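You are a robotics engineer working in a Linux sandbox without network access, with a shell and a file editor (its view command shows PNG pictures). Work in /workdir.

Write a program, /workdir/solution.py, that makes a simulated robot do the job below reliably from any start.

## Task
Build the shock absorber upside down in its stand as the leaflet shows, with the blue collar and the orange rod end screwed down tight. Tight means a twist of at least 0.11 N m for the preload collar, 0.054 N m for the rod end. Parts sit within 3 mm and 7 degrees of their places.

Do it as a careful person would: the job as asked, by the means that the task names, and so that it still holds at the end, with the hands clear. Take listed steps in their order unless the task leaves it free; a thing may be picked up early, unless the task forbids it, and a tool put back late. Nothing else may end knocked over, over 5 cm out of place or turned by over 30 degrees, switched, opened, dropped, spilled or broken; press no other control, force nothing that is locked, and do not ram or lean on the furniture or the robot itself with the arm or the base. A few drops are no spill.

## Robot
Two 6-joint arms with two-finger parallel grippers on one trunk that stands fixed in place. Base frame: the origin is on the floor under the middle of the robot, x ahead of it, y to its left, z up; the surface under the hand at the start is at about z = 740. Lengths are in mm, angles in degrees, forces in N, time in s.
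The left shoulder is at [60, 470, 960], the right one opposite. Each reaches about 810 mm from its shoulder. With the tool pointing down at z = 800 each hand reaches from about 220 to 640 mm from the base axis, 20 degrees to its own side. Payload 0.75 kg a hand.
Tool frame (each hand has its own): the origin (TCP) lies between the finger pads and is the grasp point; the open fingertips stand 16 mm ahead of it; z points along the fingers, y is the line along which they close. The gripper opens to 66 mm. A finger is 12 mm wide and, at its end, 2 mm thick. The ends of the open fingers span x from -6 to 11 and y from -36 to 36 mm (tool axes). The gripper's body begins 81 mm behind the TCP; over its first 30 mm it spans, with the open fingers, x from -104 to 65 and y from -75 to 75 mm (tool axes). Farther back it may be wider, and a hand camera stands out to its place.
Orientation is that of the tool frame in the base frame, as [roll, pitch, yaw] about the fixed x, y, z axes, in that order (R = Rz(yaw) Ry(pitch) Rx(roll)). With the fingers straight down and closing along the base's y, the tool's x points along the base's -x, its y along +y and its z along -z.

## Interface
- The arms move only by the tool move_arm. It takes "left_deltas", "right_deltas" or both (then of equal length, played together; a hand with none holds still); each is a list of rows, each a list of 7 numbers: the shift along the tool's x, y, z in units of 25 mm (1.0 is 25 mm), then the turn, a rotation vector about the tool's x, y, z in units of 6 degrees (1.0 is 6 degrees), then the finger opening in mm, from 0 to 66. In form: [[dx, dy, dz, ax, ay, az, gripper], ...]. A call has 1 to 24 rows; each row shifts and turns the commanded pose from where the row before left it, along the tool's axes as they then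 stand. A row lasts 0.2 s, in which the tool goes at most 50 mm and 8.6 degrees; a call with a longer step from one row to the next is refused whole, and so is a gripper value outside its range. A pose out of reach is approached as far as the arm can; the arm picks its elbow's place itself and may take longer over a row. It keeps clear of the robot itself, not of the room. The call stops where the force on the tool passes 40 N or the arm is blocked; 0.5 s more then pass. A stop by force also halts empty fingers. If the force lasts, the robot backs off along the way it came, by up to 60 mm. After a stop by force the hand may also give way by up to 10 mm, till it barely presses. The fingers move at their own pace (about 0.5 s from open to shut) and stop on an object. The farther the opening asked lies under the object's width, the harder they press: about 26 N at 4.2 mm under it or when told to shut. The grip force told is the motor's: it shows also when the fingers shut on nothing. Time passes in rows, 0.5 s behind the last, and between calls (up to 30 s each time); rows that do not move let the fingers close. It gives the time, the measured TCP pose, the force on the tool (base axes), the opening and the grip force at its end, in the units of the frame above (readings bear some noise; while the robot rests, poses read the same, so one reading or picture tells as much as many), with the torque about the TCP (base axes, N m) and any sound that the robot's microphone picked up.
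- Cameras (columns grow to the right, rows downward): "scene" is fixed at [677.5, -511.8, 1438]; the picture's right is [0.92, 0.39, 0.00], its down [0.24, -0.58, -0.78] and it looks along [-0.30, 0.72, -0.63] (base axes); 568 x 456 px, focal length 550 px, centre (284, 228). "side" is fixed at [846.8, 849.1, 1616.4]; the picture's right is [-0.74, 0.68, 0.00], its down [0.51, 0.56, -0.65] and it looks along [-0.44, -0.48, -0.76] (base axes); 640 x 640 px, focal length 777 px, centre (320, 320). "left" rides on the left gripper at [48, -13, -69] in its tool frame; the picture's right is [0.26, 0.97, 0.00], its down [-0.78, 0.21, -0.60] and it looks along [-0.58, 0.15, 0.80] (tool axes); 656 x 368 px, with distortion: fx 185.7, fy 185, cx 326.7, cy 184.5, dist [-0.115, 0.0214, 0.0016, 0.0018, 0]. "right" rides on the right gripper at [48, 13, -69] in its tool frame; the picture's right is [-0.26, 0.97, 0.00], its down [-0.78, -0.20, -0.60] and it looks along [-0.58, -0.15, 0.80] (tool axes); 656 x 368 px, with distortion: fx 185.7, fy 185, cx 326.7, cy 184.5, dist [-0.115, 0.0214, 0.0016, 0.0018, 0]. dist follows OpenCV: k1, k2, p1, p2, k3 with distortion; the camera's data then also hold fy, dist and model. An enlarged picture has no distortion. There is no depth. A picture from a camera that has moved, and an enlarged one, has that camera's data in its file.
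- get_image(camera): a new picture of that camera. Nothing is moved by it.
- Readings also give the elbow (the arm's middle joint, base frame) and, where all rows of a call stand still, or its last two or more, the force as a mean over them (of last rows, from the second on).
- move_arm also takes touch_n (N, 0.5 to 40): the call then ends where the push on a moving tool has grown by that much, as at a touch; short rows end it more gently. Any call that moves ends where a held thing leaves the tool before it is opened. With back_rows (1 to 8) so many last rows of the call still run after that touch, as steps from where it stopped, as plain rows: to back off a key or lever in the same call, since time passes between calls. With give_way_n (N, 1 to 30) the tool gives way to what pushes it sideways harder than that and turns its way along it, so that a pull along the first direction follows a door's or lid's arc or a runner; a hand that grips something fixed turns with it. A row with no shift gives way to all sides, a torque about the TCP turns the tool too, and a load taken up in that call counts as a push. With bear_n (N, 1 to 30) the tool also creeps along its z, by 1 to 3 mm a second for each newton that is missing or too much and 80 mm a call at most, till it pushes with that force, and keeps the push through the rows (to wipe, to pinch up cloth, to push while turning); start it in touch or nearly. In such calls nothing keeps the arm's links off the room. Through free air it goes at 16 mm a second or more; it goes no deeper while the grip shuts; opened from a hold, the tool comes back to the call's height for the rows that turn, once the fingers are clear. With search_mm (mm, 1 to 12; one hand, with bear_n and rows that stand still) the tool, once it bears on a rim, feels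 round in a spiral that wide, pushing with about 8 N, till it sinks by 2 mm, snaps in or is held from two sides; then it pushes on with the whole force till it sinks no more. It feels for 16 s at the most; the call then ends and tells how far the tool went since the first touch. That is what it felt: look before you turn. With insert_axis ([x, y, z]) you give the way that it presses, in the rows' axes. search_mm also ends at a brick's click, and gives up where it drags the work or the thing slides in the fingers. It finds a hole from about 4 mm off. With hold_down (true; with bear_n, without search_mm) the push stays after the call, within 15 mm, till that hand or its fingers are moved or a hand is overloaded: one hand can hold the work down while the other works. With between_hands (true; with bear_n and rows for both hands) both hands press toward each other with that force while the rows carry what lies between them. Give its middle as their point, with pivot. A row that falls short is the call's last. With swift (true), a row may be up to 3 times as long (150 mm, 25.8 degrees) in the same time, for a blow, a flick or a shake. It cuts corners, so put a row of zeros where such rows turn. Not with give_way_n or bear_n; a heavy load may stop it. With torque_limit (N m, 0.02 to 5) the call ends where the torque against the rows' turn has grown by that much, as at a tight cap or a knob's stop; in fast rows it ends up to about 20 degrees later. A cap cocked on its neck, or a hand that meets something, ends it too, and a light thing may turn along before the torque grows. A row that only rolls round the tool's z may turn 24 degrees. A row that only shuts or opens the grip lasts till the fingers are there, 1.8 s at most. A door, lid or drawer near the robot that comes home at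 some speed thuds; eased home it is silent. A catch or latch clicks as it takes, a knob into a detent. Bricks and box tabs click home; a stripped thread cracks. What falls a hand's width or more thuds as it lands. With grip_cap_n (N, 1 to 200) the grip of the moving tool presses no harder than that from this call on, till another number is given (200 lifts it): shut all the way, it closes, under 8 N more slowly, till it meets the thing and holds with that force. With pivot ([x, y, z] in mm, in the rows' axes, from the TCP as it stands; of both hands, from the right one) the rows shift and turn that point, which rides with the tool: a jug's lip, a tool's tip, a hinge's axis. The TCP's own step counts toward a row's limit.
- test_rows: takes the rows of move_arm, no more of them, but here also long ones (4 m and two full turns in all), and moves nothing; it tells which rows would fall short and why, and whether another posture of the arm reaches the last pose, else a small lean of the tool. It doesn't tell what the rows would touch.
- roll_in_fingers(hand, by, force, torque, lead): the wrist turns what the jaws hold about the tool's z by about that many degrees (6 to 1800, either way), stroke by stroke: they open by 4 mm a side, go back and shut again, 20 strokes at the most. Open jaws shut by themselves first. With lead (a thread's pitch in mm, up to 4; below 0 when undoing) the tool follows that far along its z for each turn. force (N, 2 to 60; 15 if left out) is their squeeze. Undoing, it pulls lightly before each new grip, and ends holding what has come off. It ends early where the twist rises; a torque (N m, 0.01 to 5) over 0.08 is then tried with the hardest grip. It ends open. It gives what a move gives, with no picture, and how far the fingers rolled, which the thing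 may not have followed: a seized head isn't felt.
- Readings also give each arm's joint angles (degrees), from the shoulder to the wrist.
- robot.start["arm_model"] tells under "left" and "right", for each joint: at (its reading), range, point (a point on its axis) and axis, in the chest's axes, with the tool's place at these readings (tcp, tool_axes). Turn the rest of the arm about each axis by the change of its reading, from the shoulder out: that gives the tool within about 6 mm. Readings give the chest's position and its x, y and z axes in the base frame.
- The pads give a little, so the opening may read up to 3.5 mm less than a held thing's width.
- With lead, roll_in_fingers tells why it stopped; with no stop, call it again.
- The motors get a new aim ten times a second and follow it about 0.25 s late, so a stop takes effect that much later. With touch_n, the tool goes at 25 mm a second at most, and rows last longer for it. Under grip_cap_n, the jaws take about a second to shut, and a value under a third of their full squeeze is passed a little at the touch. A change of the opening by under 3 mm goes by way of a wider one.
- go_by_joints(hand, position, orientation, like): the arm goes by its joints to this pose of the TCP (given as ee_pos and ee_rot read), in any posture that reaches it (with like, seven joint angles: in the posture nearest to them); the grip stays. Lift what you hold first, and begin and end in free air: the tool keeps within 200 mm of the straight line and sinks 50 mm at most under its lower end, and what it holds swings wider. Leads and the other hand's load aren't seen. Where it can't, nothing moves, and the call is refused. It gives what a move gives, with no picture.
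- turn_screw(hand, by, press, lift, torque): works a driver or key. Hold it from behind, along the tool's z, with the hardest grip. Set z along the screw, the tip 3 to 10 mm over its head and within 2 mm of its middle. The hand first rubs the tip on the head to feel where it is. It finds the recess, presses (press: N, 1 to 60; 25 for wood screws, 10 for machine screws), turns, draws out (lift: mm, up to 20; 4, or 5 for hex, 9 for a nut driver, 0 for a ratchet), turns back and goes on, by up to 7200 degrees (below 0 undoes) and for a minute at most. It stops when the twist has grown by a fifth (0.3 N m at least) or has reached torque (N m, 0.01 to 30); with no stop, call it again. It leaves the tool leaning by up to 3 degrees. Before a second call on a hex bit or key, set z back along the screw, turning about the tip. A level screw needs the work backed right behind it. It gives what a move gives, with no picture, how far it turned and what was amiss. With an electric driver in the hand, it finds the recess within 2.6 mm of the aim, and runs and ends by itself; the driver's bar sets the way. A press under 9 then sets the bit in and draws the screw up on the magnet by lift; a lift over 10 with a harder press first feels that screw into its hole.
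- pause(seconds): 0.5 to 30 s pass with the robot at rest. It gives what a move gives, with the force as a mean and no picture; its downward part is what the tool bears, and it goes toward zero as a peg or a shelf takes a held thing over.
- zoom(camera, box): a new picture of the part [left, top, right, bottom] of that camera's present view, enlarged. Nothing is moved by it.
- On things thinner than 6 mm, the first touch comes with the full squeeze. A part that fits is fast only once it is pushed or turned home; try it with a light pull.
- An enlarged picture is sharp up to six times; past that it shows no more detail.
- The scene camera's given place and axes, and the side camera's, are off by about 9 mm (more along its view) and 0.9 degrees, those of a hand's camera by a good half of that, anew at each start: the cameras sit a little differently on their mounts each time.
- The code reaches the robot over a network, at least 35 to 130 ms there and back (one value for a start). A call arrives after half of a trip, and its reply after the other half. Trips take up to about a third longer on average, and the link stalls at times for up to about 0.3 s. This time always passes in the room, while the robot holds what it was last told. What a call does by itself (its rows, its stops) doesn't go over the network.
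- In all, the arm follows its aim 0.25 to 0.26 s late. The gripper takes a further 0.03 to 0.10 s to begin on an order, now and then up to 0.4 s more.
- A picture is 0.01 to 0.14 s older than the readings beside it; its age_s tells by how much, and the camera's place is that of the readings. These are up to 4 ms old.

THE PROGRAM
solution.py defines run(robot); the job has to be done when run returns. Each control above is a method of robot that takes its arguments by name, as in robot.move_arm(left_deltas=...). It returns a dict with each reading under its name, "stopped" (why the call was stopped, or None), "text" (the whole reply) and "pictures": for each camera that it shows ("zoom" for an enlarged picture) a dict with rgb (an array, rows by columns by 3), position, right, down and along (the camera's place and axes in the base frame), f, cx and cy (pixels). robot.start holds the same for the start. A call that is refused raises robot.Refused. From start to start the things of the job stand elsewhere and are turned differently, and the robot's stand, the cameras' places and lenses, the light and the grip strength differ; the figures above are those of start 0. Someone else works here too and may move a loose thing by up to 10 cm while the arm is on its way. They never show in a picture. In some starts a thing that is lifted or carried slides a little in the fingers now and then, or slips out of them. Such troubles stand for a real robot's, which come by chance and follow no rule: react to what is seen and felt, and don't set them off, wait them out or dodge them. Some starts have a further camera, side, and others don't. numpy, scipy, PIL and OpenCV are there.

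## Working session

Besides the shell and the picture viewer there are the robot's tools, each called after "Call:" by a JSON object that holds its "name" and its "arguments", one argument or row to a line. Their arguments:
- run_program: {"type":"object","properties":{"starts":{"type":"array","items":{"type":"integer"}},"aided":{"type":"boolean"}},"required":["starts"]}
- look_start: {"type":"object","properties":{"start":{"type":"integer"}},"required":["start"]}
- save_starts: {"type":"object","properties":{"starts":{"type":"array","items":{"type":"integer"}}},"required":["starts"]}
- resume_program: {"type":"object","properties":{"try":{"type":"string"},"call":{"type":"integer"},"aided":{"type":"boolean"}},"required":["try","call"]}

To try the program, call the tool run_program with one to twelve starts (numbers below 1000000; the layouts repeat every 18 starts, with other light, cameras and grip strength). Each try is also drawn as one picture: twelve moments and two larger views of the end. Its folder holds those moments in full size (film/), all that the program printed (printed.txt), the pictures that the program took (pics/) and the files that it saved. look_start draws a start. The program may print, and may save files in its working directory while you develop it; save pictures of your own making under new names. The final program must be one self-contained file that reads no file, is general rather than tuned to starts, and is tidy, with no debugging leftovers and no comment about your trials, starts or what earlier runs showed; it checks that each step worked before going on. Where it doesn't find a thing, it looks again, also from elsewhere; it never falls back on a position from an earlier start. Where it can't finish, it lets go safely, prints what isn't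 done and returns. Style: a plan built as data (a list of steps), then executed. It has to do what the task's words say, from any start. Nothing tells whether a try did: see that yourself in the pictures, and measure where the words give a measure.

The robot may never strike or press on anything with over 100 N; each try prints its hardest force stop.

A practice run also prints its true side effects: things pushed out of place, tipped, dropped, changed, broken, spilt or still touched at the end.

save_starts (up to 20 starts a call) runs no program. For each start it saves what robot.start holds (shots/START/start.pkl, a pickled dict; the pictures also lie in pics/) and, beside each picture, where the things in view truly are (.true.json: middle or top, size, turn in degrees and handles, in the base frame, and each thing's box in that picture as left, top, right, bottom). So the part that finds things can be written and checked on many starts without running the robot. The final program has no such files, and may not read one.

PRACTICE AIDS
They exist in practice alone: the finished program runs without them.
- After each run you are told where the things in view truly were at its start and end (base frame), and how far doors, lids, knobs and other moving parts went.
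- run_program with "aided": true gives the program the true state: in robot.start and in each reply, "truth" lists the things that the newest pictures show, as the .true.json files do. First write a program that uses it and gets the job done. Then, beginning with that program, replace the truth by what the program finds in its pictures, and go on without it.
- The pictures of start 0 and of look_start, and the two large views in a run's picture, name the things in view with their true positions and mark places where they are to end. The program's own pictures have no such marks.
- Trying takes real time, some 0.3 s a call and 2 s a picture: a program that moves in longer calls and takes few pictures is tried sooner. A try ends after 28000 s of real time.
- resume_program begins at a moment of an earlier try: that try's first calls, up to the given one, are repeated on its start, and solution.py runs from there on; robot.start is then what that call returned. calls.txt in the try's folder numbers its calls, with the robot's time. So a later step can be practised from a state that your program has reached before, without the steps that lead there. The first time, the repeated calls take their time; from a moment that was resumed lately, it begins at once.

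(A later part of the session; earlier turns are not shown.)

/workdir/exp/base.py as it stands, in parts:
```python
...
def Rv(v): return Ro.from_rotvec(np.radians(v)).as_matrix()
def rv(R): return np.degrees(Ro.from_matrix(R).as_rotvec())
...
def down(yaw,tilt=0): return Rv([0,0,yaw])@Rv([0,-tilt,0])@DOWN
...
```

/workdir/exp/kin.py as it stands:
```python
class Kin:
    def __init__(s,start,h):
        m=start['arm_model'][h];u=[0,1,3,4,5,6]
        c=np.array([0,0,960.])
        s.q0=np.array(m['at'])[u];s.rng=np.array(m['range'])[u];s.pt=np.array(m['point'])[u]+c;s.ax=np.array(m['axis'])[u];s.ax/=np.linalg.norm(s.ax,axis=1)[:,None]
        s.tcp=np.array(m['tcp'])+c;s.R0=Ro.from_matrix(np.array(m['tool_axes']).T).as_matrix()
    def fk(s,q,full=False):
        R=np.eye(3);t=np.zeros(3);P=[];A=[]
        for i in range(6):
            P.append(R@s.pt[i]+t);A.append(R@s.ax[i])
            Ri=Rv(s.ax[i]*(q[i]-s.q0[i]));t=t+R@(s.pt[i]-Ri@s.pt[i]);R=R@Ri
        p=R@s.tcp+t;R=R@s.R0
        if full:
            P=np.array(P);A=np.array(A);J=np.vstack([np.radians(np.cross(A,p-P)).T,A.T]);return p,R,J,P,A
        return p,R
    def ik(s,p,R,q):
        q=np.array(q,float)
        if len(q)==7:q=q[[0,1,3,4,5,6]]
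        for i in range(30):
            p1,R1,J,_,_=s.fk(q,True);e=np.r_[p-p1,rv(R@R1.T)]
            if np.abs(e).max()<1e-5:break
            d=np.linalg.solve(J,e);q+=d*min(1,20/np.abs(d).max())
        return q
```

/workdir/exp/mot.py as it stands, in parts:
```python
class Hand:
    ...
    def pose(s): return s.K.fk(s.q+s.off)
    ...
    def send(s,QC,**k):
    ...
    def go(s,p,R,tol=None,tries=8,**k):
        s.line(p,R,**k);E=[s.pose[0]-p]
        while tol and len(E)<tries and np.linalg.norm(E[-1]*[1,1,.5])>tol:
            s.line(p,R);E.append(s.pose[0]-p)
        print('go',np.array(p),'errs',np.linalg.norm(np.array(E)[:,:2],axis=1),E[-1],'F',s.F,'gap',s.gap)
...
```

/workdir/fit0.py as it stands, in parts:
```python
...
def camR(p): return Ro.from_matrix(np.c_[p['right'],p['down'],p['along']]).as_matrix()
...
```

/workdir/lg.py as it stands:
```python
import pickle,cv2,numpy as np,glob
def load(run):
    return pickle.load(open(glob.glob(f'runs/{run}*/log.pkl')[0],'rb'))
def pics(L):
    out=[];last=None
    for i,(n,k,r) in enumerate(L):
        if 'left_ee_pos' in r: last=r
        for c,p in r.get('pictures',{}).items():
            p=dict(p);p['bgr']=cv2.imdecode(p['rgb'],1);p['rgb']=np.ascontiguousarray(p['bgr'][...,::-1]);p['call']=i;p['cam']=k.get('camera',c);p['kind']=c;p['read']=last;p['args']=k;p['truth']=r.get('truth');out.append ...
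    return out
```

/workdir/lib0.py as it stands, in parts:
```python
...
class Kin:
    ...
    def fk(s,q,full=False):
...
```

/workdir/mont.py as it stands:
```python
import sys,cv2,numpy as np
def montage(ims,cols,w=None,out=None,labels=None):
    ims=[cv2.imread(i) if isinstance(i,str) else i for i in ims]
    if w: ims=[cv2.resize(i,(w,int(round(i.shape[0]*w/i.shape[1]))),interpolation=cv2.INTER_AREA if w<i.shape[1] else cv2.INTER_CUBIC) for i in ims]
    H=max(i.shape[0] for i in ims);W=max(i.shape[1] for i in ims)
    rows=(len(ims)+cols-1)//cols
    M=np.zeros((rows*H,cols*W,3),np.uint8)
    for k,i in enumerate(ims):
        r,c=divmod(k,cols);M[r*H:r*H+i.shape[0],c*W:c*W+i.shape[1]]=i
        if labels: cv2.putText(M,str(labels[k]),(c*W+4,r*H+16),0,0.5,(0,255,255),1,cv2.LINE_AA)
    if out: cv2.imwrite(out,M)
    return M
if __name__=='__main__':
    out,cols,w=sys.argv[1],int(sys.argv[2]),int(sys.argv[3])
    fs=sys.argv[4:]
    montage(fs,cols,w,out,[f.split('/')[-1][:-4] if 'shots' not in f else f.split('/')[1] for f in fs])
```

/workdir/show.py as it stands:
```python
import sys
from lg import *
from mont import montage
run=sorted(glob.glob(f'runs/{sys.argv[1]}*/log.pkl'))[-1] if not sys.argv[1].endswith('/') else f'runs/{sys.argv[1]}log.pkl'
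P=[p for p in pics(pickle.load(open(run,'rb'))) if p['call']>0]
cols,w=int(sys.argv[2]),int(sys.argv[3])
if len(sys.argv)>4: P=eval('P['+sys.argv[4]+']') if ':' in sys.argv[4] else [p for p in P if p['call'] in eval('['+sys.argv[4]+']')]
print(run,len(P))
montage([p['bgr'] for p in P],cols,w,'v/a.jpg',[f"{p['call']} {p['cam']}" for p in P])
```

Call:
{"name": "run_program", "arguments": {
  "starts": [30],
  "aided": true
}}

```text
start 30: the program ran to its end; ended at 82 s after 74 calls; force stops 0; side effects: sh collar is still touched; picture: runs/006_start30/film.png
truly, at the start (base frame, mm): shock stand middle [455.0, 183.0, 755.0], turned -172.0 degrees; shock body middle [478.0, 29.0, 804.0], turned -91.0 degrees; bump stop middle [333.0, 49.0, 745.0], turned -152.0 degrees; coil spring middle [314.0, -24.0, 772.0], turned -140.0 degrees; spring seat middle [389.0, -69.0, 752.0], turned -27.0 degrees; preload collar middle [362.0, 112.0, 744.0], turned -65.0 degrees; rod end middle [508.0, 90.0, 753.0], turned 162.0 degrees; shock parts holder middle [446.0, -20.0, 751.0], turned -91.0 degrees; throttle lever middle [590.0, -71.0, 796.0], slid to -0.0 (shut -22.0, open 22.0); transmitter power switch middle [578.0, -108.0, 780.0], turned to -12.0 degrees (shut -12.0, open 12.0); steering wheel middle [596.0, -155.0, 789.0], turned to -0.0 degrees (shut -35.0, open 35.0); transmitter battery middle [613.0, -105.0, 786.0], turned -86.0 degrees; radio transmitter middle [607.0, -114.0, 788.0], turned -86.0 degrees; lamp board jig middle [585.0, 40.0, 749.0], turned -90.0 degrees; leaflet middle [392.0, 552.0, 873.0], turned -88.0 degrees; soldering iron middle [652.0, -265.0, 788.0], turned -90.0 degrees
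truly, at the end (base frame, mm): shock stand middle [455.0, 183.0, 755.0], turned -172.0 degrees; shock body middle [519.0, 128.0, 750.0], turned -95.0 degrees; bump stop middle [333.0, 49.0, 745.0], turned -152.0 degrees; coil spring middle [314.0, -24.0, 772.0], turned -140.0 degrees; spring seat middle [388.0, -75.0, 752.0], turned -29.0 degrees; preload collar middle [458.0, 181.0, 785.0], turned -65.0 degrees; rod end middle [522.0, 42.0, 748.0], turned 76.0 degrees; spare hood middle [611.0, 200.0, 744.0], turned -77.0 degrees; lamp board jig middle [585.0, 40.0, 749.0], turned -90.0 degrees; shock parts holder middle [445.0, -28.0, 751.0], turned -91.0 degrees; spare tailgate middle [593.0, 364.0, 745.0], turned -101.0 degrees; print support scrap middle [658.0, 67.0, 747.0], turned -60.0 degrees; print support scrap middle [690.0, 89.0, 745.0], turned -90.0 degrees; lamp lead middle [650.0, 3.0, 744.0]; sanding block middle [735.0, 160.0, 755.0], turned -82.0 degrees; throttle lever middle [590.0, -71.0, 796.0], slid to -0.0 (shut -22.0, open 22.0)
truly, parts that move: throttle lever slides from -22 (shut) to 22 (open) mm: -0 at the start, -0 to -0 on the way, -0 at the end; transmitter power switch turns from -12 (shut) to 12 (open) degrees: -12 at the start, -12 to -12 on the way, -12 at the end; steering wheel turns from -35 (shut) to 35 (open) degrees: -0 at the start, -0 to -0 on the way, -0 at the end; left tow shackle turns from 0 (shut) to 100 (open) degrees: 0 at the start, 0 to 0 on the way, 0 at the end; right tow shackle turns from 0 (shut) to 100 (open) degrees: 0 at the start, 0 to 0 on the way, 0 at the end; temperature dial turns from 0 (shut) to 240 (open) degrees: 0 at the start, 0 to 0 on the way, 0 at the end; soldering station switch turns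 from -12 (shut) to 12 (open) degrees: -12 at the start, -12 to -12 on the way, -12 at the end; left front truck wheel turns from 0 (shut) to 360 (open) degrees: 0 at the start, 0 to 0 on the way, 0 at the end
. 183. 816.] errs [4.98] [ 3.39 -3.64 13.89] F [-3.8  2.3 17.5] gap 18.7
[]
go [455. 183. 812.] errs [7.48] [ 3.88 -6.4  17.56] F [-0.7  0.2 19.3] gap 18.7
[]
go [455. 183. 808.] errs [8.75] [ 5.02 -7.17 20.65] F [-3.7  1.9 21.3] gap 18.9
[]
   T 34 shock stand [455.0, 183.0, 755.0] -172.0 0
   T 34 shock body [460.0, 172.0, 826.0] -166.0 12
   T 34 preload collar [362.0, 112.0, 744.0] -65.0 0
[] [458.14 178.25 828.51] [ 0.4 -0.5  9.9]
   T 36 shock stand [455.0, 183.0, 755.0] -172.0 0
   T 36 shock body [458.0, 175.0, 827.0] -167.0 9
   T 36 preload collar [362.0, 112.0, 744.0] -65.0 0
grip 40 39.8 0.0 [ 1.7 -0.6  1.5]
go [455. 183. 920.] errs [5.81] [ -3.74   4.44 -15.68] F [-0.9 -0.6 -3.1] gap 39.8
   T 39 shock stand [455.0, 183.0, 755.0] -172.0 0
   T 39 shock body [519.0, 128.0, 750.0] -95.0 93
   T 39 preload collar [362.0, 112.0, 744.0] -65.0 0
go [362. 112. 920.] errs [1.98] [-1.92 -0.49  0.01] F [-5.4  6.2 -1.3] gap 49.7
go [362. 112. 780.] errs [1.69] [-0.63  1.57  1.89] F [ 1.7 -1.   2.4] gap 49.7
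go [362.  112.  757.5] errs [0.65 1.11 0.38] [-0.25 -0.29 -0.23] F [ 4.6 -4.6 -3.9] gap 49.7
grip 0 30.6 25.6 [ 4.1 -6.  -0.1]
   T 46 shock stand [455.0, 183.0, 755.0] -172.0 0
   T 46 shock body [519.0, 128.0, 750.0] -95.0 93
   T 46 preload collar [362.0, 112.0, 745.0] -65.0 0
go [362. 112. 910.] errs [1.37] [ 0.55 -1.25 -2.09] F [-0.9 -0.3 -3.6] gap 30.6
go [455. 183. 910.] errs [7.7  2.11 1.36 1.46 1.46 1.51 1.56 1.56] [-0.86 -1.31  0.33] F [ 6.4 -4.6 -1. ] gap 30.6
   T 56 shock stand [455.0, 183.0, 755.0] -172.0 0
   T 56 shock body [519.0, 128.0, 750.0] -95.0 93
   T 56 preload collar [456.0, 181.0, 897.0] -65.0 0
go [455. 183. 850.] errs [3.04 3.31 1.75 1.47 1.23 0.72 0.15] [ 0.06  0.14 -0.88] F [ 4.2 -3.3 -3.2] gap 30.6
go [455. 183. 840.] errs [0.91] [ 0.83 -0.37  0.08] F [ 0.6 -0.4  1.5] gap 30.6
[]
go [455. 183. 830.] errs [1.57] [ 1.3  -0.88  0.34] F [ 0.7 -1.6  2.4] gap 30.6
[]
go [455. 183. 820.] errs [1.39] [ 1.26 -0.6   1.02] F [ 1.1 -1.   1.9] gap 30.6
[]
go [455. 183. 812.] errs [1.87] [ 1.73 -0.71  0.97] F [ 0.8 -1.5  3.2] gap 30.6
[]
go [455. 183. 806.] errs [0.68] [ 0.68 -0.06  0.65] F [ 1.4 -1.1  3. ] gap 30.6
[]
go [455. 183. 802.] errs [0.84] [-0.25  0.8  -0.11] F [-4.4  4.   1.3] gap 30.6
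[]
go [455. 183. 798.] errs [1.36] [ 1.2  -0.62  0.76] F [-4.   2.7  1. ] gap 30.6
[]
   T 73 shock stand [455.0, 183.0, 755.0] -172.0 0
   T 73 shock body [519.0, 128.0, 750.0] -95.0 93
   T 73 preload collar [458.0, 181.0, 785.0] -65.0 0
```

```bash
cd /workdir; grep -v '^\[\]' runs/006_start30/printed.txt | head -32; python3 show.py 006 5 380 0:10
```

```text
go [ 250 -350 1050] errs [1.82] [-0.3 -1.8  0.3] F [3.7 1.9 1.8] gap 66.1
go [478.  29. 900.] errs [2.75] [-2.44 -1.27 -5.2 ] F [-7.1  9.9 -0.9] gap 66.1
go [478.  29. 808.] errs [4.23 1.4  0.41 1.48 2.23 2.02 1.23 1.15] [-0.81 -0.81 -0.17] F [-7.9  7.7  0.9] gap 40.0
grip 0 18.7 26.7 [-2.2  2.4  2.2]
   T 14 shock stand [455.0, 183.0, 755.0] -172.0 0
   T 14 shock body [479.0, 26.0, 805.0] -89.0 6
   T 14 preload collar [362.0, 112.0, 744.0] -65.0 0
go [478.  29. 850.] errs [0.53] [-0.5  -0.15 -4.99] F [ 0.6 -0.5 -4.6] gap 18.7
   T 16 shock stand [455.0, 183.0, 755.0] -172.0 0
   T 16 shock body [479.0, 27.0, 842.0] -89.0 6
   T 16 preload collar [362.0, 112.0, 744.0] -65.0 0
go [455. 183. 850.] errs [0.77] [ 0.5  -0.58  4.5 ] F [ 7.6 -4.6 -3. ] gap 18.7
go [455. 183. 836.] errs [0.7  0.59 0.84 0.75 0.85 1.38 1.79 0.47] [ 0.11 -0.46 -0.23] F [ 6.8 -4.6 -3.4] gap 18.7
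   T 26 shock stand [455.0, 183.0, 755.0] -172.0 0
   T 26 shock body [454.0, 181.0, 831.0] -170.0 7
   T 26 preload collar [362.0, 112.0, 744.0] -65.0 0
go [455. 183. 832.] errs [0.88] [-0.67 -0.57  2.06] F [ 1.8 -0.7  2. ] gap 18.7
go [455. 183. 828.] errs [1.12] [ 0.66 -0.91  3.31] F [-0.5 -0.2  6. ] gap 18.7
go [455. 183. 824.] errs [2.1] [ 1.79 -1.09  6.7 ] F [-1.   0.7 10.8] gap 18.7
go [455. 183. 820.] errs [3.35] [ 2.63 -2.07 10.6 ] F [-0.1  0.6 12.5] gap 18.7
go [455. 183. 816.] errs [4.98] [ 3.39 -3.64 13.89] F [-3.8  2.3 17.5] gap 18.7
go [455. 183. 812.] errs [7.48] [ 3.88 -6.4  17.56] F [-0.7  0.2 19.3] gap 18.7
go [455. 183. 808.] errs [8.75] [ 5.02 -7.17 20.65] F [-3.7  1.9 21.3] gap 18.9
   T 34 shock stand [455.0, 183.0, 755.0] -172.0 0
   T 34 shock body [460.0, 172.0, 826.0] -166.0 12
   T 34 preload collar [362.0, 112.0, 744.0] -65.0 0
   T 36 shock stand [455.0, 183.0, 755.0] -172.0 0
   T 36 shock body [458.0, 175.0, 827.0] -167.0 9
   T 36 preload collar [362.0, 112.0, 744.0] -65.0 0
grip 40 39.8 0.0 [ 1.7 -0.6  1.5]
go [455. 183. 920.] errs [5.81] [ -3.74   4.44 -15.68] F [-0.9 -0.6 -3.1] gap 39.8
   T 39 shock stand [455.0, 183.0, 755.0] -172.0 0
runs/006_start30/log.pkl 10
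```

View /workdir/v/a.jpg

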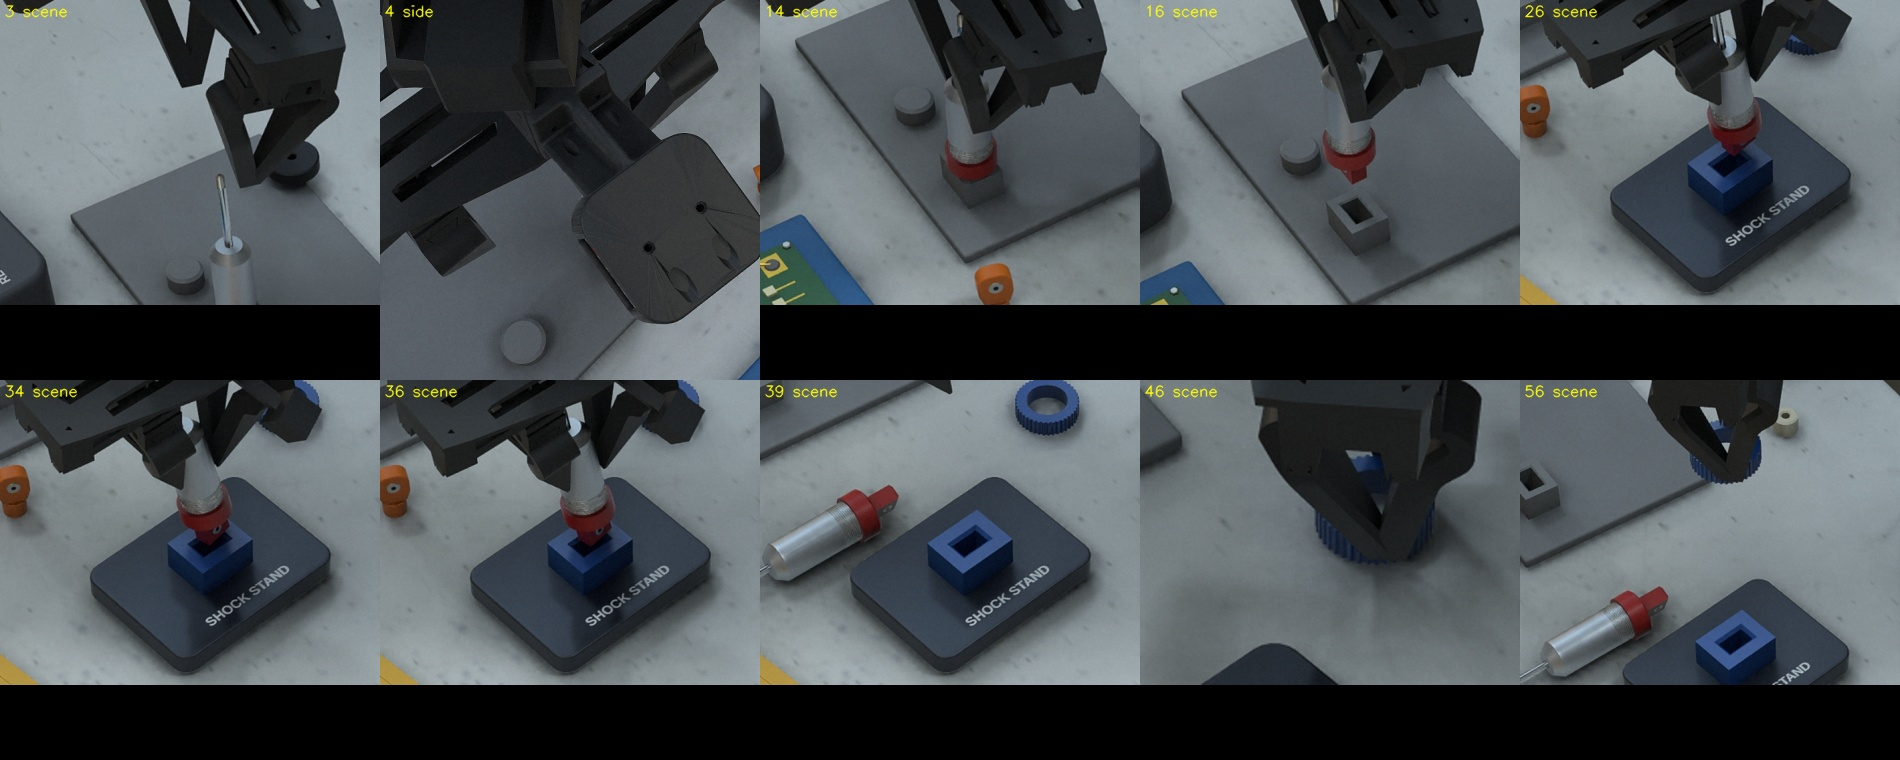

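```bash
cd /workdir; python3 - <<'E'
from fit0 import *
for run in ('005_start12','005_start3'):
    L=pickle.load(open(f'runs/{run}/log.pkl','rb'));K=Kin(L[0][2],'left')
    P=[p for p in pics(L) if p['cam']=='left']
    A=[];b=[];rr=[]
    for p in P:
        r=p['read'];R=Ro.from_euler('xyz',r['left_ee_rot'],degrees=True).as_matrix()
        A.append(np.c_[camR(p),np.eye(3)]);b.append(p['position']-r['left_ee_pos']);rr.append(rv(R.T@camR(p)))
    x=np.linalg.lstsq(np.vstack(A),np.concatenate(b),rcond=None)[0];e=(np.concatenate(b)-np.vstack(A)@x).reshape(-1,3);print(x,e.std(0))
    if run=='005_start12':print(np.c_[e,rr-np.mean(rr,0)][:24])
    print(np.array([K.fk(np.array(r['left_joint angles'])[[0,1,3,4,5,6]])[0]-r['left_ee_pos'] for n,k,r in L if n=='move_arm']).std(0))
L=pickle.load(open(f'runs/006_start30/log.pkl','rb'))
for i,(n,k,r) in enumerate(L):
    if 'qc' in r and 'left_deltas' in k and (i<26 or 39<i<66): print(i,r['q'],r['qc']-r['q'])
E
```

```text
[  0.11   1.95 -85.43  -0.1   -0.36  -0.11] [0.27 0.38 0.31]
[[ 0.15  0.17  0.    0.03 -0.04  0.02]
 [ 0.08 -0.11 -0.05 -0.04 -0.03 -0.07]
 [ 0.07  0.03  0.13  0.01 -0.02  0.05]
 [ 0.11  0.1   0.15 -0.01 -0.03 -0.05]
 [ 0.13  0.09  0.06 -0.01 -0.05 -0.05]
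 [ 0.14  0.19  0.07 -0.01 -0.05 -0.05]
 [-0.08  0.11 -0.44  0.01  0.01 -0.01]
 [-0.18  0.1  -0.54  0.01  0.   -0.02]
 [ 0.14 -0.27 -0.13 -0.02 -0.02 -0.05]
 [ 0.15 -0.27 -0.12 -0.02 -0.03 -0.06]
 [-0.34  0.44 -0.36 -0.03  0.06 -0.03]
 [-0.56  0.55 -0.47 -0.03  0.08 -0.02]
 [-0.23 -0.06  0.88 -0.01  0.08 -0.01]
 [-0.25 -0.04  1.08 -0.01  0.09 -0.  ]
 [-0.19  0.02  0.15 -0.08  0.04 -0.02]
 [-0.2   0.13  0.15 -0.09  0.05 -0.01]
 [ 0.16  0.09 -0.11  0.01 -0.07 -0.05]
 [ 0.17  0.09 -0.11  0.01 -0.07 -0.05]
 [ 0.14  0.14 -0.03 -0.03 -0.08 -0.05]
 [ 0.14  0.14  0.07 -0.03 -0.09 -0.06]
 [-0.04 -0.05  0.05  0.02  0.    0.  ]
 [-0.03 -0.05  0.05  0.02 -0.    0.  ]
 [-0.25  0.11  0.2   0.04  0.17  0.11]
 [-0.18  0.12  0.11  0.07  0.08  0.29]]
[0.27 0.23 0.31]
[  0.04   1.35 -84.79   0.36   0.11   0.75] [0.19 0.29 0.22]
[0.22 0.19 0.3 ]
2 [48.08 50.31 42.45 -2.49 75.05 40.54] [-0.08 -0.51  0.98 -0.13 -1.18 -0.19]
5 [47.49 53.51 53.07 -2.66 59.58 40.35] [-0.04 -0.11  1.21  0.05 -0.77  0.01]
6 [47.75 54.07 52.87 -2.56 59.88 40.65] [ 0.1  -0.32  0.48  0.25 -0.64  0.09]
7 [47.82 54.01 52.5  -2.51 60.29 40.48] [ 0.09 -1.65  0.54  0.29 -0.73 -0.13]
8 [47.8  54.   52.35 -2.27 59.99 40.51] [ 0.11 -1.74  0.69  0.05 -0.52  0.16]
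9 [47.91 53.92 53.19 -2.7  59.92 40.89] [ 0.01 -1.71  0.55  0.08 -0.36 -0.22]
10 [47.91 53.76 52.97 -2.47 60.25 40.86] [-0.12 -1.55 -0.02  0.16 -0.64 -0.49]
11 [47.92 53.75 52.95 -2.46 59.55 40.41] [-0.16 -0.1  -0.22  0.15  0.06 -0.12]
12 [47.93 53.75 52.86 -2.46 59.85 40.64] [-0.2  -0.07 -0.2   0.15 -0.25 -0.13]
13 [47.82 53.75 52.85 -2.34 59.8  40.46] [-0.08 -0.07 -0.18  0.03 -0.19  0.04]
15 [47.83 51.31 50.26 -2.32 65.17 40.21] [-0.09 -1.98 -0.4  -0.07  0.15  0.23]
17 [ 32.43  33.76  81.13  10.63  65.05 -60.97] [-0.14 -1.34  0.35 -0.02 -0.06 -0.31]
18 [ 32.38  35.59  81.66  10.96  63.18 -61.84] [-0.1   0.12  0.5  -0.04 -0.21 -0.21]
19 [ 32.4   35.56  81.93  10.93  63.08 -61.85] [-0.11 -1.38  0.31 -0.17 -0.15  0.03]
20 [ 32.4   35.5   81.82  10.87  63.38 -61.77] [-0.11 -1.32 -0.28 -0.14 -0.31  0.02]
21 [ 32.34  35.59  81.58  10.94  63.31 -62.06] [-0.05  0.08 -0.04 -0.23 -0.38  0.33]
22 [ 32.33  35.58  81.61  10.95  63.23 -61.78] [ 0.12 -1.42  0.58 -0.3  -0.39  0.2 ]
23 [ 32.36  35.6   81.51  10.5   63.41 -61.5 ] [ 0.14 -1.45  0.72  0.13 -0.6  -0.07]
24 [ 32.38  35.6   81.61  10.54  62.99 -61.83] [ 0.14 -1.46  0.75  0.27 -0.28 -0.16]
25 [ 32.41  35.55  81.87  10.92  62.95 -61.92] [ 0.11 -1.42  0.58 -0.03 -0.09  0.28]
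40 [51.01 24.65 82.43 -1.61 71.58  9.18] [ 0.24 -1.33 -0.83 -0.26 -0.75  0.88]
41 [50.98 36.84 90.61 -2.18 51.36 10.01] [ 0.34 -0.95 -0.32 -0.39 -1.1   0.63]
42 [51.13 40.26 90.51 -2.56 47.95  9.71] [ 0.27 -1.31 -1.12 -0.18 -0.71  0.38]
43 [51.12 39.99 90.38 -2.35 48.02  9.46] [ 0.27 -2.82 -1.08 -0.14 -0.39  1.01]
44 [51.11 39.81 90.69 -2.24 47.88  9.87] [ 0.28 -2.71 -0.59 -0.25 -0.06  0.81]
45 [51.13 39.78 90.69 -2.21 48.02  9.88] [ 0.26 -2.67 -0.59 -0.28 -0.2   0.8 ]
47 [51.1  25.92 82.77 -2.23 70.16  9.32] [ 0.3  -3.26 -0.72 -0.37 -0.28  0.88]
48 [36.53 29.1  76.65 -2.83 72.97 -4.18] [ 0.75 -1.45 -0.62  0.13 -0.61  1.  ]
49 [37.37 29.34 76.45 -2.6  72.48 -3.68] [ 0.65 -1.54  0.27  0.39 -0.95  1.  ]
50 [37.39 29.37 76.52 -2.33 73.08 -4.07] [ 0.59 -3.27  0.47  0.31 -0.99  0.96]
51 [37.4  29.3  76.69 -2.31 72.68 -3.95] [ 0.54 -3.27  0.36  0.05 -1.08  0.97]
52 [37.4  29.3  76.68 -2.31 72.7  -3.95] [ 0.51 -3.28  0.41  0.03 -1.12  0.85]
53 [37.41 29.28 76.7  -2.31 72.69 -3.95] [ 0.48 -3.27  0.4   0.01 -1.12  0.83]
54 [37.41 29.26 76.72 -2.31 72.69 -3.94] [ 0.44 -3.25  0.39  0.   -1.13  0.81]
55 [37.41 29.25 76.71 -2.31 72.71 -3.94] [ 0.41 -3.25  0.41 -0.01 -1.16  0.79]
58 [37.58 33.11 82.49 -2.57 62.97 -3.59] [ 0.23 -1.13 -0.51  0.25 -0.52  0.42]
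59 [37.58 33.83 81.34 -2.24 63.61 -3.96] [-0.04 -1.53 -0.87  0.31 -0.46  0.43]
60 [37.4  33.48 81.27 -2.32 63.81 -4.02] [ 0.07 -3.13  0.07  0.12 -0.91  0.44]
61 [37.35 33.38 81.37 -2.32 63.72 -4.06] [ 0.05 -3.03  0.05  0.08 -0.95  0.49]
62 [37.22 33.39 81.68 -2.65 63.46 -4.24] [ 0.17 -1.26 -0.14  0.41 -0.76  0.66]
63 [37.22 33.78 81.34 -2.38 64.04 -4.08] [ 0.29 -1.64 -0.58  0.41 -1.02  0.67]
64 [37.24 33.75 81.35 -2.36 63.86 -4.06] [ 0.29 -3.46  0.22  0.39 -1.22  0.68]
```

```bash
cd /workdir; cat > exp/e4.py <<'E'
def main(robot):
    L=Hand(robot,'left');Rr=Hand(robot,'right')
    Rr.go([250,-350,1050],down(0))
    for P in ([352,200,890],[440,70,890]):
        L.go(P,down(-40));c=L.qc.copy();h=np.array([.2,.8,.55,.25,.3,.25]);d=np.array([1,1,1,1,-1,1])
        L.send([c]);p0=L.pose[0]
        for i in range(4): L.send([c]);print('creep',L.pose[0]-p0)
        V={'ramp':[c-d*(2*h+.5)]*3+[c-d*.45,c-d*.3,c-d*.15,c,c,c],
           'step':[c-d*(2*h+.5)]*3+[c,c,c],
           'dither':[c+d*h*a*(-1)**i for i,a in enumerate(np.linspace(2.2,.9,14))]+[c,c],
           'ramp+centre':[c-d*(2*h+.5)]*3+[c-d*.45,c-d*.3,c-d*.15,c,c,c,c-d*h,c-d*h]}
        for n,QC in V.items():
            o=[]
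            for i in range(7):
                dq=np.random.default_rng(i).normal(size=6)*.05
                L.send([q+dq for q in QC]);o.append(np.r_[L.pose[0]-L.K.fk(c+dq)[0],L.q-c-dq])
            print(n,np.mean(o,0),'sd',np.std(o,0))
        p0=L.pose[0]
        for i in range(3): L.send([L.qc]*10);print('creep',L.pose[0]-p0)
        c=L.qc.copy();q0=L.q.copy()
        for i in range(12): L.send([c+d*h*.6+d*.05*i]*2);print('st',i*.05,L.q-q0,np.array(L.last['left_joint angles']))
E
cat exp/base.py exp/kin.py exp/mot.py exp/e4.py > solution.py
```

```text
(no output)
```

Call:
{"name": "run_program", "arguments": {
  "starts": [30],
  "aided": true
}}

```text
start 30: the program ran to its end; ended at 205 s after 99 calls; force stops 0; side effects: none; picture: runs/007_start30/film.png
truly, at the start (base frame, mm): shock stand middle [455.0, 183.0, 755.0], turned -172.0 degrees; shock body middle [478.0, 29.0, 804.0], turned -91.0 degrees; bump stop middle [333.0, 49.0, 745.0], turned -152.0 degrees; coil spring middle [314.0, -24.0, 772.0], turned -140.0 degrees; spring seat middle [389.0, -69.0, 752.0], turned -27.0 degrees; preload collar middle [362.0, 112.0, 744.0], turned -65.0 degrees; rod end middle [508.0, 90.0, 753.0], turned 162.0 degrees; shock parts holder middle [446.0, -20.0, 751.0], turned -91.0 degrees; throttle lever middle [590.0, -71.0, 796.0], slid to -0.0 (shut -22.0, open 22.0); transmitter power switch middle [578.0, -108.0, 780.0], turned to -12.0 degrees (shut -12.0, open 12.0); steering wheel middle [596.0, -155.0, 789.0], turned to -0.0 degrees (shut -35.0, open 35.0); transmitter battery middle [613.0, -105.0, 786.0], turned -86.0 degrees; radio transmitter middle [607.0, -114.0, 788.0], turned -86.0 degrees; lamp board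 jig middle [585.0, 40.0, 749.0], turned -90.0 degrees; leaflet middle [392.0, 552.0, 873.0], turned -88.0 degrees; soldering iron middle [652.0, -265.0, 788.0], turned -90.0 degrees
truly, at the end (base frame, mm): shock stand middle [455.0, 183.0, 755.0], turned -172.0 degrees; shock body middle [478.0, 29.0, 804.0], turned -91.0 degrees; bump stop middle [333.0, 49.0, 745.0], turned -152.0 degrees; coil spring middle [314.0, -24.0, 772.0], turned -140.0 degrees; spring seat middle [389.0, -69.0, 752.0], turned -27.0 degrees; preload collar middle [362.0, 112.0, 744.0], turned -65.0 degrees; rod end middle [508.0, 90.0, 753.0], turned 162.0 degrees; shock parts holder middle [446.0, -20.0, 751.0], turned -91.0 degrees; lamp board jig middle [585.0, 40.0, 749.0], turned -90.0 degrees; throttle lever middle [590.0, -71.0, 796.0], slid to -0.0 (shut -22.0, open 22.0); transmitter power switch middle [578.0, -108.0, 780.0], turned to -12.0 degrees (shut -12.0, open 12.0); spare hood middle [611.0, 200.0, 744.0], turned -77.0 degrees; print support scrap middle [658.0, 67.0, 747.0], turned -60.0 degrees; lamp lead middle [650.0, 3.0, 744.0]; transmitter battery middle [613.0, -105.0, 786.0], turned -86.0 degrees; radio transmitter middle [607.0, -114.0, 788.0], turned -86.0 degrees
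truly, parts that move: throttle lever slides from -22 (shut) to 22 (open) mm: -0 at the start, -0 to -0 on the way, -0 at the end; transmitter power switch turns from -12 (shut) to 12 (open) degrees: -12 at the start, -12 to -12 on the way, -12 at the end; steering wheel turns from -35 (shut) to 35 (open) degrees: -0 at the start, -0 to -0 on the way, -0 at the end; left tow shackle turns from 0 (shut) to 100 (open) degrees: 0 at the start, 0 to 0 on the way, 0 at the end; right tow shackle turns from 0 (shut) to 100 (open) degrees: 0 at the start, 0 to 0 on the way, 0 at the end; temperature dial turns from 0 (shut) to 240 (open) degrees: 0 at the start, 0 to 0 on the way, 0 at the end; soldering station switch turns from -12 (shut) to 12 (open) degrees: -12 at the start, -12 to -12 on the way, -12 at the end; left front truck wheel turns from 0 (shut) to 360 (open) degrees: 0 at the start, 0 to 0 on the way, 0 at the end
0.  103.7  -0.2  61.    2.6]
st 0.2 [-0.02  0.03  0.4   0.2  -0.85 -0.31] [ 43.1  15.4   0.  103.8  -0.2  60.8   2.6]
st 0.25 [ 0.02  0.02  0.59  0.21 -0.91 -0.18] [ 43.2  15.4   0.  104.   -0.2  60.7   2.7]
st 0.30000000000000004 [ 0.04  0.02  0.65  0.21 -0.98 -0.16] [ 43.2  15.4   0.  104.1  -0.2  60.7   2.8]
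st 0.35000000000000003 [ 0.04  0.    0.69  0.55 -1.02 -0.13] [ 43.2  15.4   0.  104.1   0.1  60.6   2.8]
st 0.4 [ 0.14  0.36  0.66  0.49 -0.44  0.  ] [ 43.3  15.8   0.  104.1   0.1  61.2   2.9]
st 0.45 [ 0.18  0.35  0.65  0.49 -0.42  0.04] [ 43.3  15.8   0.  104.1   0.1  61.2   2.9]
st 0.5 [ 0.38  0.43  0.6   0.5  -0.35  0.24] [ 43.5  15.8   0.  104.    0.1  61.2   3.1]
st 0.55 [ 0.41  0.39  0.67  0.49 -0.59  0.27] [ 43.5  15.8   0.  104.    0.1  61.1   3.1]
go [440  70 890] errs [1.61] [-1.6  0.2 -2. ] F [-7.1  7.2 -1.5] gap 66.1
creep [ 0.  -0.1  0.1]
creep [ 0.1 -0.2  0.1]
creep [ 0.1 -0.3  0.2]
creep [ 0.2 -0.3  0.2]
ramp [ 2.47 -0.66  3.74 -0.04  0.21 -1.11 -0.27  0.62 -0.02] sd [1.09 0.69 1.73 0.08 0.18 0.28 0.13 0.19 0.12]
step [ 2.58 -2.64  4.55  0.11  0.49 -1.78 -0.31  0.88  0.03] sd [1.33 1.22 1.82 0.07 0.42 1.04 0.05 0.65 0.11]
dither [ 0.29  0.01 -3.18  0.04  0.7  -0.68 -0.16  0.5   0.03] sd [1.48 1.26 1.1  0.13 0.33 0.69 0.05 0.4  0.2 ]
ramp+centre [ 2.38  0.34  5.94 -0.05 -0.05 -1.05 -0.42  0.87 -0.  ] sd [0.81 0.62 1.69 0.08 0.2  0.17 0.06 0.05 0.15]
creep [ 0.4 -0.2  0.6]
creep [ 0.6 -0.4  1.1]
creep [ 0.5 -0.5  1.2]
st 0.0 [-0.    0.06 -0.09  0.09 -0.08 -0.01] [46.6 45.4  0.  51.  -0.3 83.3  6.4]
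st 0.05 [-0.    0.07 -0.06  0.09 -0.11  0.09] [46.6 45.4  0.  51.  -0.3 83.3  6.4]
st 0.1 [-0.04  0.12 -0.13  0.2  -0.02 -0.07] [46.6 45.5  0.  51.  -0.3 83.3  6.4]
st 0.15000000000000002 [ 0.    0.23 -0.13  0.11 -0.01  0.09] [46.6 45.6  0.  51.  -0.3 83.3  6.4]
st 0.2 [ 0.01  0.21 -0.06  0.19 -0.27  0.09] [46.6 45.6  0.  51.  -0.3 83.1  6.5]
st 0.25 [ 0.18  0.35 -0.06  0.19 -0.42  0.16] [46.8 45.6  0.  51.2 -0.3 82.8  6.6]
st 0.30000000000000004 [ 0.2   0.23  0.41  0.19 -0.77  0.18] [46.8 45.6  0.  51.4 -0.3 82.6  6.6]
st 0.35000000000000003 [ 0.2   0.35  0.24  0.35 -0.22  0.26] [46.8 45.6  0.  51.5 -0.1 83.   6.6]
st 0.4 [ 0.25  0.28  0.4   0.32 -0.52  0.31] [46.8 45.6  0.  51.4 -0.1 82.9  6.7]
st 0.45 [ 0.39  0.35  0.37  0.33 -0.45  0.45] [47.  45.7  0.  51.5 -0.1 82.9  6.8]
st 0.5 [ 0.42  0.36  0.39  0.33 -0.48  0.48] [47.  45.7  0.  51.4  0.  82.9  6.8]
st 0.55 [ 0.46  0.41  0.69  0.42 -0.95  0.51] [47.  45.8  0.  51.8  0.  82.4  6.9]
```

```bash
cd /workdir; head -36 runs/007_start30/printed.txt
```

```text
go [ 250 -350 1050] errs [1.82] [-0.3 -1.8  0.3] F [3.7 1.9 1.8] gap 66.1
go [352 200 890] errs [0.36] [ 0.2  0.3 -0.8] F [1.9 0.3 2.9] gap 66.1
creep [-0.1  0.1 -0.1]
creep [-0.2  0.1 -0.3]
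creep [-0.3  0.2 -0.4]
creep [-0.3  0.2 -0.5]
ramp [ 2.76 -0.77  4.29 -0.12 -0.41 -0.32 -0.17 -0.03 -0.23] sd [0.63 0.31 0.97 0.08 0.15 0.14 0.13 0.11 0.1 ]
step [ 3.75 -0.88  5.72 -0.17 -0.43 -0.61 -0.23  0.25 -0.15] sd [1.08 1.22 1.16 0.12 0.19 0.39 0.11 0.32 0.11]
dither [ 0.06 -0.23 -1.04  0.    0.27 -0.19  0.03  0.17 -0.06] sd [0.47 0.52 1.32 0.05 0.13 0.14 0.06 0.23 0.24]
ramp+centre [ 1.79 -0.97  5.75  0.01 -0.48 -0.54 -0.2   0.55  0.02] sd [0.54 0.86 0.78 0.07 0.17 0.16 0.09 0.06 0.14]
creep [ 0.2 -0.2  0.4]
creep [ 0.4 -0.3  0.8]
creep [ 0.5 -0.3  1.1]
st 0.0 [-0.03 -0.01  0.14  0.21 -0.44 -0.33] [ 43.1  15.4   0.  103.6  -0.2  61.2   2.6]
st 0.05 [-0.03  0.    0.21  0.21 -0.53 -0.33] [ 43.1  15.4   0.  103.6  -0.2  61.1   2.6]
st 0.1 [ 0.01  0.03  0.24  0.21 -0.58 -0.29] [ 43.1  15.4   0.  103.7  -0.2  61.    2.6]
st 0.15000000000000002 [ 0.    0.03  0.26  0.21 -0.6  -0.3 ] [ 43.1  15.4   0.  103.7  -0.2  61.    2.6]
st 0.2 [-0.02  0.03  0.4   0.2  -0.85 -0.31] [ 43.1  15.4   0.  103.8  -0.2  60.8   2.6]
st 0.25 [ 0.02  0.02  0.59  0.21 -0.91 -0.18] [ 43.2  15.4   0.  104.   -0.2  60.7   2.7]
st 0.30000000000000004 [ 0.04  0.02  0.65  0.21 -0.98 -0.16] [ 43.2  15.4   0.  104.1  -0.2  60.7   2.8]
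st 0.35000000000000003 [ 0.04  0.    0.69  0.55 -1.02 -0.13] [ 43.2  15.4   0.  104.1   0.1  60.6   2.8]
st 0.4 [ 0.14  0.36  0.66  0.49 -0.44  0.  ] [ 43.3  15.8   0.  104.1   0.1  61.2   2.9]
st 0.45 [ 0.18  0.35  0.65  0.49 -0.42  0.04] [ 43.3  15.8   0.  104.1   0.1  61.2   2.9]
st 0.5 [ 0.38  0.43  0.6   0.5  -0.35  0.24] [ 43.5  15.8   0.  104.    0.1  61.2   3.1]
st 0.55 [ 0.41  0.39  0.67  0.49 -0.59  0.27] [ 43.5  15.8   0.  104.    0.1  61.1   3.1]
go [440  70 890] errs [1.61] [-1.6  0.2 -2. ] F [-7.1  7.2 -1.5] gap 66.1
creep [ 0.  -0.1  0.1]
creep [ 0.1 -0.2  0.1]
creep [ 0.1 -0.3  0.2]
creep [ 0.2 -0.3  0.2]
ramp [ 2.47 -0.66  3.74 -0.04  0.21 -1.11 -0.27  0.62 -0.02] sd [1.09 0.69 1.73 0.08 0.18 0.28 0.13 0.19 0.12]
step [ 2.58 -2.64  4.55  0.11  0.49 -1.78 -0.31  0.88  0.03] sd [1.33 1.22 1.82 0.07 0.42 1.04 0.05 0.65 0.11]
dither [ 0.29  0.01 -3.18  0.04  0.7  -0.68 -0.16  0.5   0.03] sd [1.48 1.26 1.1  0.13 0.33 0.69 0.05 0.4  0.2 ]
ramp+centre [ 2.38  0.34  5.94 -0.05 -0.05 -1.05 -0.42  0.87 -0.  ] sd [0.81 0.62 1.69 0.08 0.2  0.17 0.06 0.05 0.15]
creep [ 0.4 -0.2  0.6]
creep [ 0.6 -0.4  1.1]
```

```bash
cd /workdir; python3 - <<'E'
from fit0 import *
L=pickle.load(open(f'runs/007_start30/log.pkl','rb'));K=Kin(L[0][2],'left');t=0
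for i,(n,k,r) in enumerate(L):
    if 'qc' in r and 'left_deltas' in k and (i>54 and i<87): print(i,len(k['left_deltas']),round(r['time_s']-t,1),r['q']-r['qc'],K.fk(r['q'])[0]-K.fk(r['qc'])[0],rv(K.fk(r['q'])[1]@K.fk(r['qc'])[1].T),r.get('left_mean force'),r['left_ft_torque'])
    t=r['time_s']
print(L[60][2]['text'])
E
```

```text
55 1 0.8 [-0.09 -0.18  0.06  0.09  0.18 -0.07] [-0.08  0.85  1.43] [-0.02  0.11  0.03] [-6.6, 7.15, -0.37] [-0.1, 0.0, 0.01]
56 1 0.8 [-0.1  -0.16  0.03  0.09  0.2  -0.07] [0.02 0.85 1.43] [-0.02  0.11  0.03] [-6.28, 6.77, -0.59] [-0.08, -0.01, -0.01]
57 9 2.4 [-0.    0.32 -0.87 -0.4   0.77  0.06] [1.4  0.58 1.43] [ 0.43 -0.14  0.02] [-5.75, 6.2, -0.64] [0.02, -0.07, -0.02]
58 9 2.4 [ 0.04  0.22 -1.45 -0.39  0.85 -0.18] [ 2.56 -1.4   5.41] [-0.01 -0.54 -0.26] [1.26, -1.52, 2.45] [0.13, 0.05, 0.01]
59 9 2.4 [-0.17  0.32 -1.42 -0.33  0.78 -0.13] [ 3.91 -0.12  4.27] [-0.01 -0.46  0.  ] [-1.31, 1.65, 1.27] [0.17, 0.03, -0.03]
60 9 2.4 [-0.08  0.47 -1.31 -0.32  0.68  0.01] [ 3.06 -0.53  2.21] [ 0.11 -0.34  0.05] [1.69, -1.47, 1.54] [0.03, -0.11, -0.01]
61 9 2.3 [-0.01  0.22 -0.9  -0.07  0.47  0.2 ] [ 1.51 -1.13  2.58] [-0.11 -0.2   0.2 ] [-0.91, 0.65, 0.63] [-0.05, -0.15, 0.0]
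62 9 2.5 [ 0.06 -0.01 -0.66 -0.08  0.27 -0.04] [ 1.03 -1.51  3.53] [-0.23 -0.33 -0.12] [0.73, -0.65, 1.72] [0.13, 0.03, -0.04]
63 9 2.4 [-0.14 -0.09 -1.13 -0.29  0.51 -0.09] [ 3.8  -0.54  6.73] [-0.32 -0.7   0.02] [1.21, -1.61, 2.25] [0.15, 0.07, 0.02]
64 6 1.8 [ 0.23  0.42 -2.14 -0.37  1.33  0.29] [ 1.8  -3.32  7.03] [-0.03 -0.53  0.02] [-0.91, 1.36, 1.14] [-0.07, -0.08, -0.03]
65 6 1.8 [ 0.08  0.28 -0.82 -0.24  0.54  0.04] [ 0.86 -0.8   1.51] [ 0.17 -0.17 -0.06] [4.93, -4.85, 1.21] [0.16, 0.05, 0.01]
66 6 1.8 [ 0.12 -0.27 -0.   -0.26 -0.35 -0.04] [ 0.91 -1.32  2.67] [-0.28 -0.62 -0.2 ] [2.35, -2.31, 1.76] [0.11, 0.07, -0.05]
67 6 1.8 [ 0.1   0.25 -1.3  -0.28  0.38 -0.02] [ 2.56 -2.73  4.31] [-0.29 -0.66 -0.15] [0.62, -0.05, 1.87] [0.11, 0.06, 0.0]
68 6 1.8 [ 0.08  0.93 -2.86 -0.3   1.54  0.  ] [ 3.81 -3.63  5.88] [-0.08 -0.48 -0.1 ] [1.37, -1.38, 2.12] [0.1, 0.01, 0.01]
69 6 1.9 [-0.    0.79 -2.3  -0.37  1.25 -0.08] [ 3.83 -2.11  4.33] [ 0.06 -0.45 -0.12] [-1.39, 1.73, 1.24] [-0.07, -0.15, 0.0]
70 6 1.8 [ 0.13  1.01 -3.07 -0.38  1.46 -0.01] [ 4.3  -4.54  6.13] [-0.18 -0.68 -0.18] [1.91, -1.88, 2.37] [0.15, 0.04, 0.01]
71 16 3.8 [-0.19  1.11 -1.18 -0.18  0.47 -0.35] [ 3.1   0.38 -4.57] [ 0.41  0.15 -0.18] None [-0.05, -0.06, -0.04]
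72 16 3.8 [ 0.16  0.85 -1.12 -0.07  0.86  0.3 ] [-0.54 -1.3  -2.39] [0.48 0.36 0.14] None [0.09, 0.07, 0.01]
73 16 3.8 [ 0.17  0.19  0.18 -0.17 -0.2   0.1 ] [-0.99 -0.52 -2.73] [ 0.24 -0.01 -0.1 ] None [-0.02, -0.08, 0.0]
74 16 3.8 [-0.09  0.83 -0.89 -0.23  0.7  -0.01] [ 1.36  0.97 -3.39] [0.62 0.27 0.05] None [0.01, -0.04, -0.02]
75 16 3.8 [-0.04  0.41  0.09 -0.17  0.2  -0.12] [-0.39  1.87 -4.42] [ 0.63  0.36 -0.11] None [0.01, -0.05, -0.06]
76 16 3.8 [ 0.12  0.42 -0.09 -0.16  0.39  0.12] [-1.47  0.69 -3.57] [ 0.63  0.38 -0.02] None [-0.02, -0.1, 0.02]
77 16 3.8 [ 0.13  1.06 -1.75 -0.16  1.08  0.16] [ 1.   -2.04 -1.17] [0.39 0.15 0.02] None [-0.01, -0.07, -0.01]
78 11 2.7 [ 0.04  1.13 -0.5  -0.26  0.55  0.27] [-0.43  1.24 -8.36] [1.04 0.63 0.2 ] None [-0.12, -0.01, 0.01]
79 11 2.8 [ 0.1   0.95 -0.79 -0.24  0.52  0.04] [ 0.13 -0.33 -5.08] [ 0.66  0.3  -0.08] None [0.12, 0.06, 0.0]
80 11 2.8 [ 0.13  0.63 -0.57 -0.09  0.57  0.12] [-0.91 -0.37 -3.12] [ 0.52  0.37 -0.02] None [-0.03, -0.11, -0.01]
81 11 2.8 [ 0.18  0.66 -0.63 -0.2   0.68  0.43] [-1.16 -0.39 -3.09] [0.64 0.34 0.23] None [-0.05, -0.11, 0.0]
82 11 2.8 [ 0.27  0.66 -0.36 -0.12  0.57  0.36] [-2.42 -0.57 -4.51] [0.71 0.51 0.08] None [-0.07, -0.15, 0.0]
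83 11 2.8 [ 0.24  0.72 -0.41 -0.21  0.58  0.43] [-1.98 -0.27 -4.86] [0.79 0.46 0.17] None [-0.06, -0.14, 0.02]
84 11 2.8 [ 0.08  0.5  -0.24 -0.09  0.49  0.09] [-1.23  0.62 -3.57] [0.61 0.45 0.  ] None [-0.04, -0.12, -0.01]
85 10 2.6 [ 0.07  0.5  -0.36 -0.11  0.51  0.08] [-0.83  0.42 -2.97] [0.54 0.37 0.  ] [-4.72, 4.97, -1.97] [-0.06, -0.11, 0.02]
86 10 2.6 [ 0.07  0.57 -0.58 -0.11  0.66  0.08] [-0.63  0.22 -2.47] [0.54 0.37 0.  ] [-3.77, 3.86, -1.31] [-0.01, -0.12, -0.03]
time_s: 119.2
left_ee_pos: [441.8, 67.2, 890.3]
left_ee_rot: [179.6, 0.1, 139.8]
left_contact_force: [-2.1, 3.3, 0.8]
left_mean force: [1.69, -1.47, 1.54]
left_ft_torque: [0.03, -0.11, -0.01]
left_finger_gap: 66.1
left_grasp_force: 0.0
left_joint angles: [46.7, 45.9, 0.0, 50.9, -0.4, 83.1, 6.5]
left_elbow: [236.2, 282.8, 1126.1]
right_ee_pos: [246.8, -353.4, 1049.6]
right_ee_rot: [179.4, 0.3, 179.9]
right_contact_force: [-0.4, -0.4, 0.4]
right_mean force: [0.18, 0.33, 0.02]
right_ft_torque: [0.01, 0.0, 0.01]
right_finger_gap: 66.1
right_grasp_force: 0.0
right_joint angles: [31.6, -26.8, 0.0, 117.8, 0.4, 88.4, 31.6]
right_elbow: [-10.2, -512.8, 1254.9]
left joints allow a turn about the tool's z of: [180.0, -160.0]
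chest position: [-0.1, -0.0, 959.9]
chest axes: [[1.0, 0.0, 0.0], [0.0, 1.0, 0.0], [0.0, 0.0, 1.0]]
```

```bash
cd /workdir; cat > exp/e5.py <<'E'
def main(robot):
    L=Hand(robot,'left');Rr=Hand(robot,'right')
    Rr.go([250,-350,1050],down(0));K=L.K
    def line(p,R,n):
        p0,R0=K.fk(L.qc);w=rv(R@R0.T);return [K.ik(p0+t*(p-p0),Rv(w*t)@R0,L.qc) for t in np.arange(1,n+1)/n]
    for P in ([352,200,890],[440,80,890],[400,120,890],[330,100,890]):
      for S in (1,2,3):
        P=np.array(P,float);R=down(-40);L.qc=L.q.copy()
        L.send(line(P+[20*(S-2),20,40],R,8));L.send(line(P,R,6));T=L.pose[0]+[1.5*np.cos(S+P[0]),1.5*np.sin(S+P[0]),0];E=[]
        for i in range(7):
            e=(T-L.pose[0])[:2];J=K.fk(L.q,True)[2];p,Rc=K.fk(L.qc);q=L.qc.copy()
            if S==1:q=K.ik(p+np.r_[e,0],Rc,q)
            else:
                js=[0,4] if S==2 else [3,4];q[js]+=np.linalg.solve(J[:2,js],e)
            L.send([q]*2);E.append(np.linalg.norm((T-L.pose[0])[:2]))
        p0=L.pose[0];D=[]
        for i in range(3):
            p,Rc=K.fk(L.qc);L.send(line(p-[0,0,3],Rc,2));D.append(L.pose[0]-p0)
        print(S,np.array(E),*D)
E
cat exp/base.py exp/kin.py exp/mot.py exp/e5.py > solution.py
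```

```text
(no output)
```

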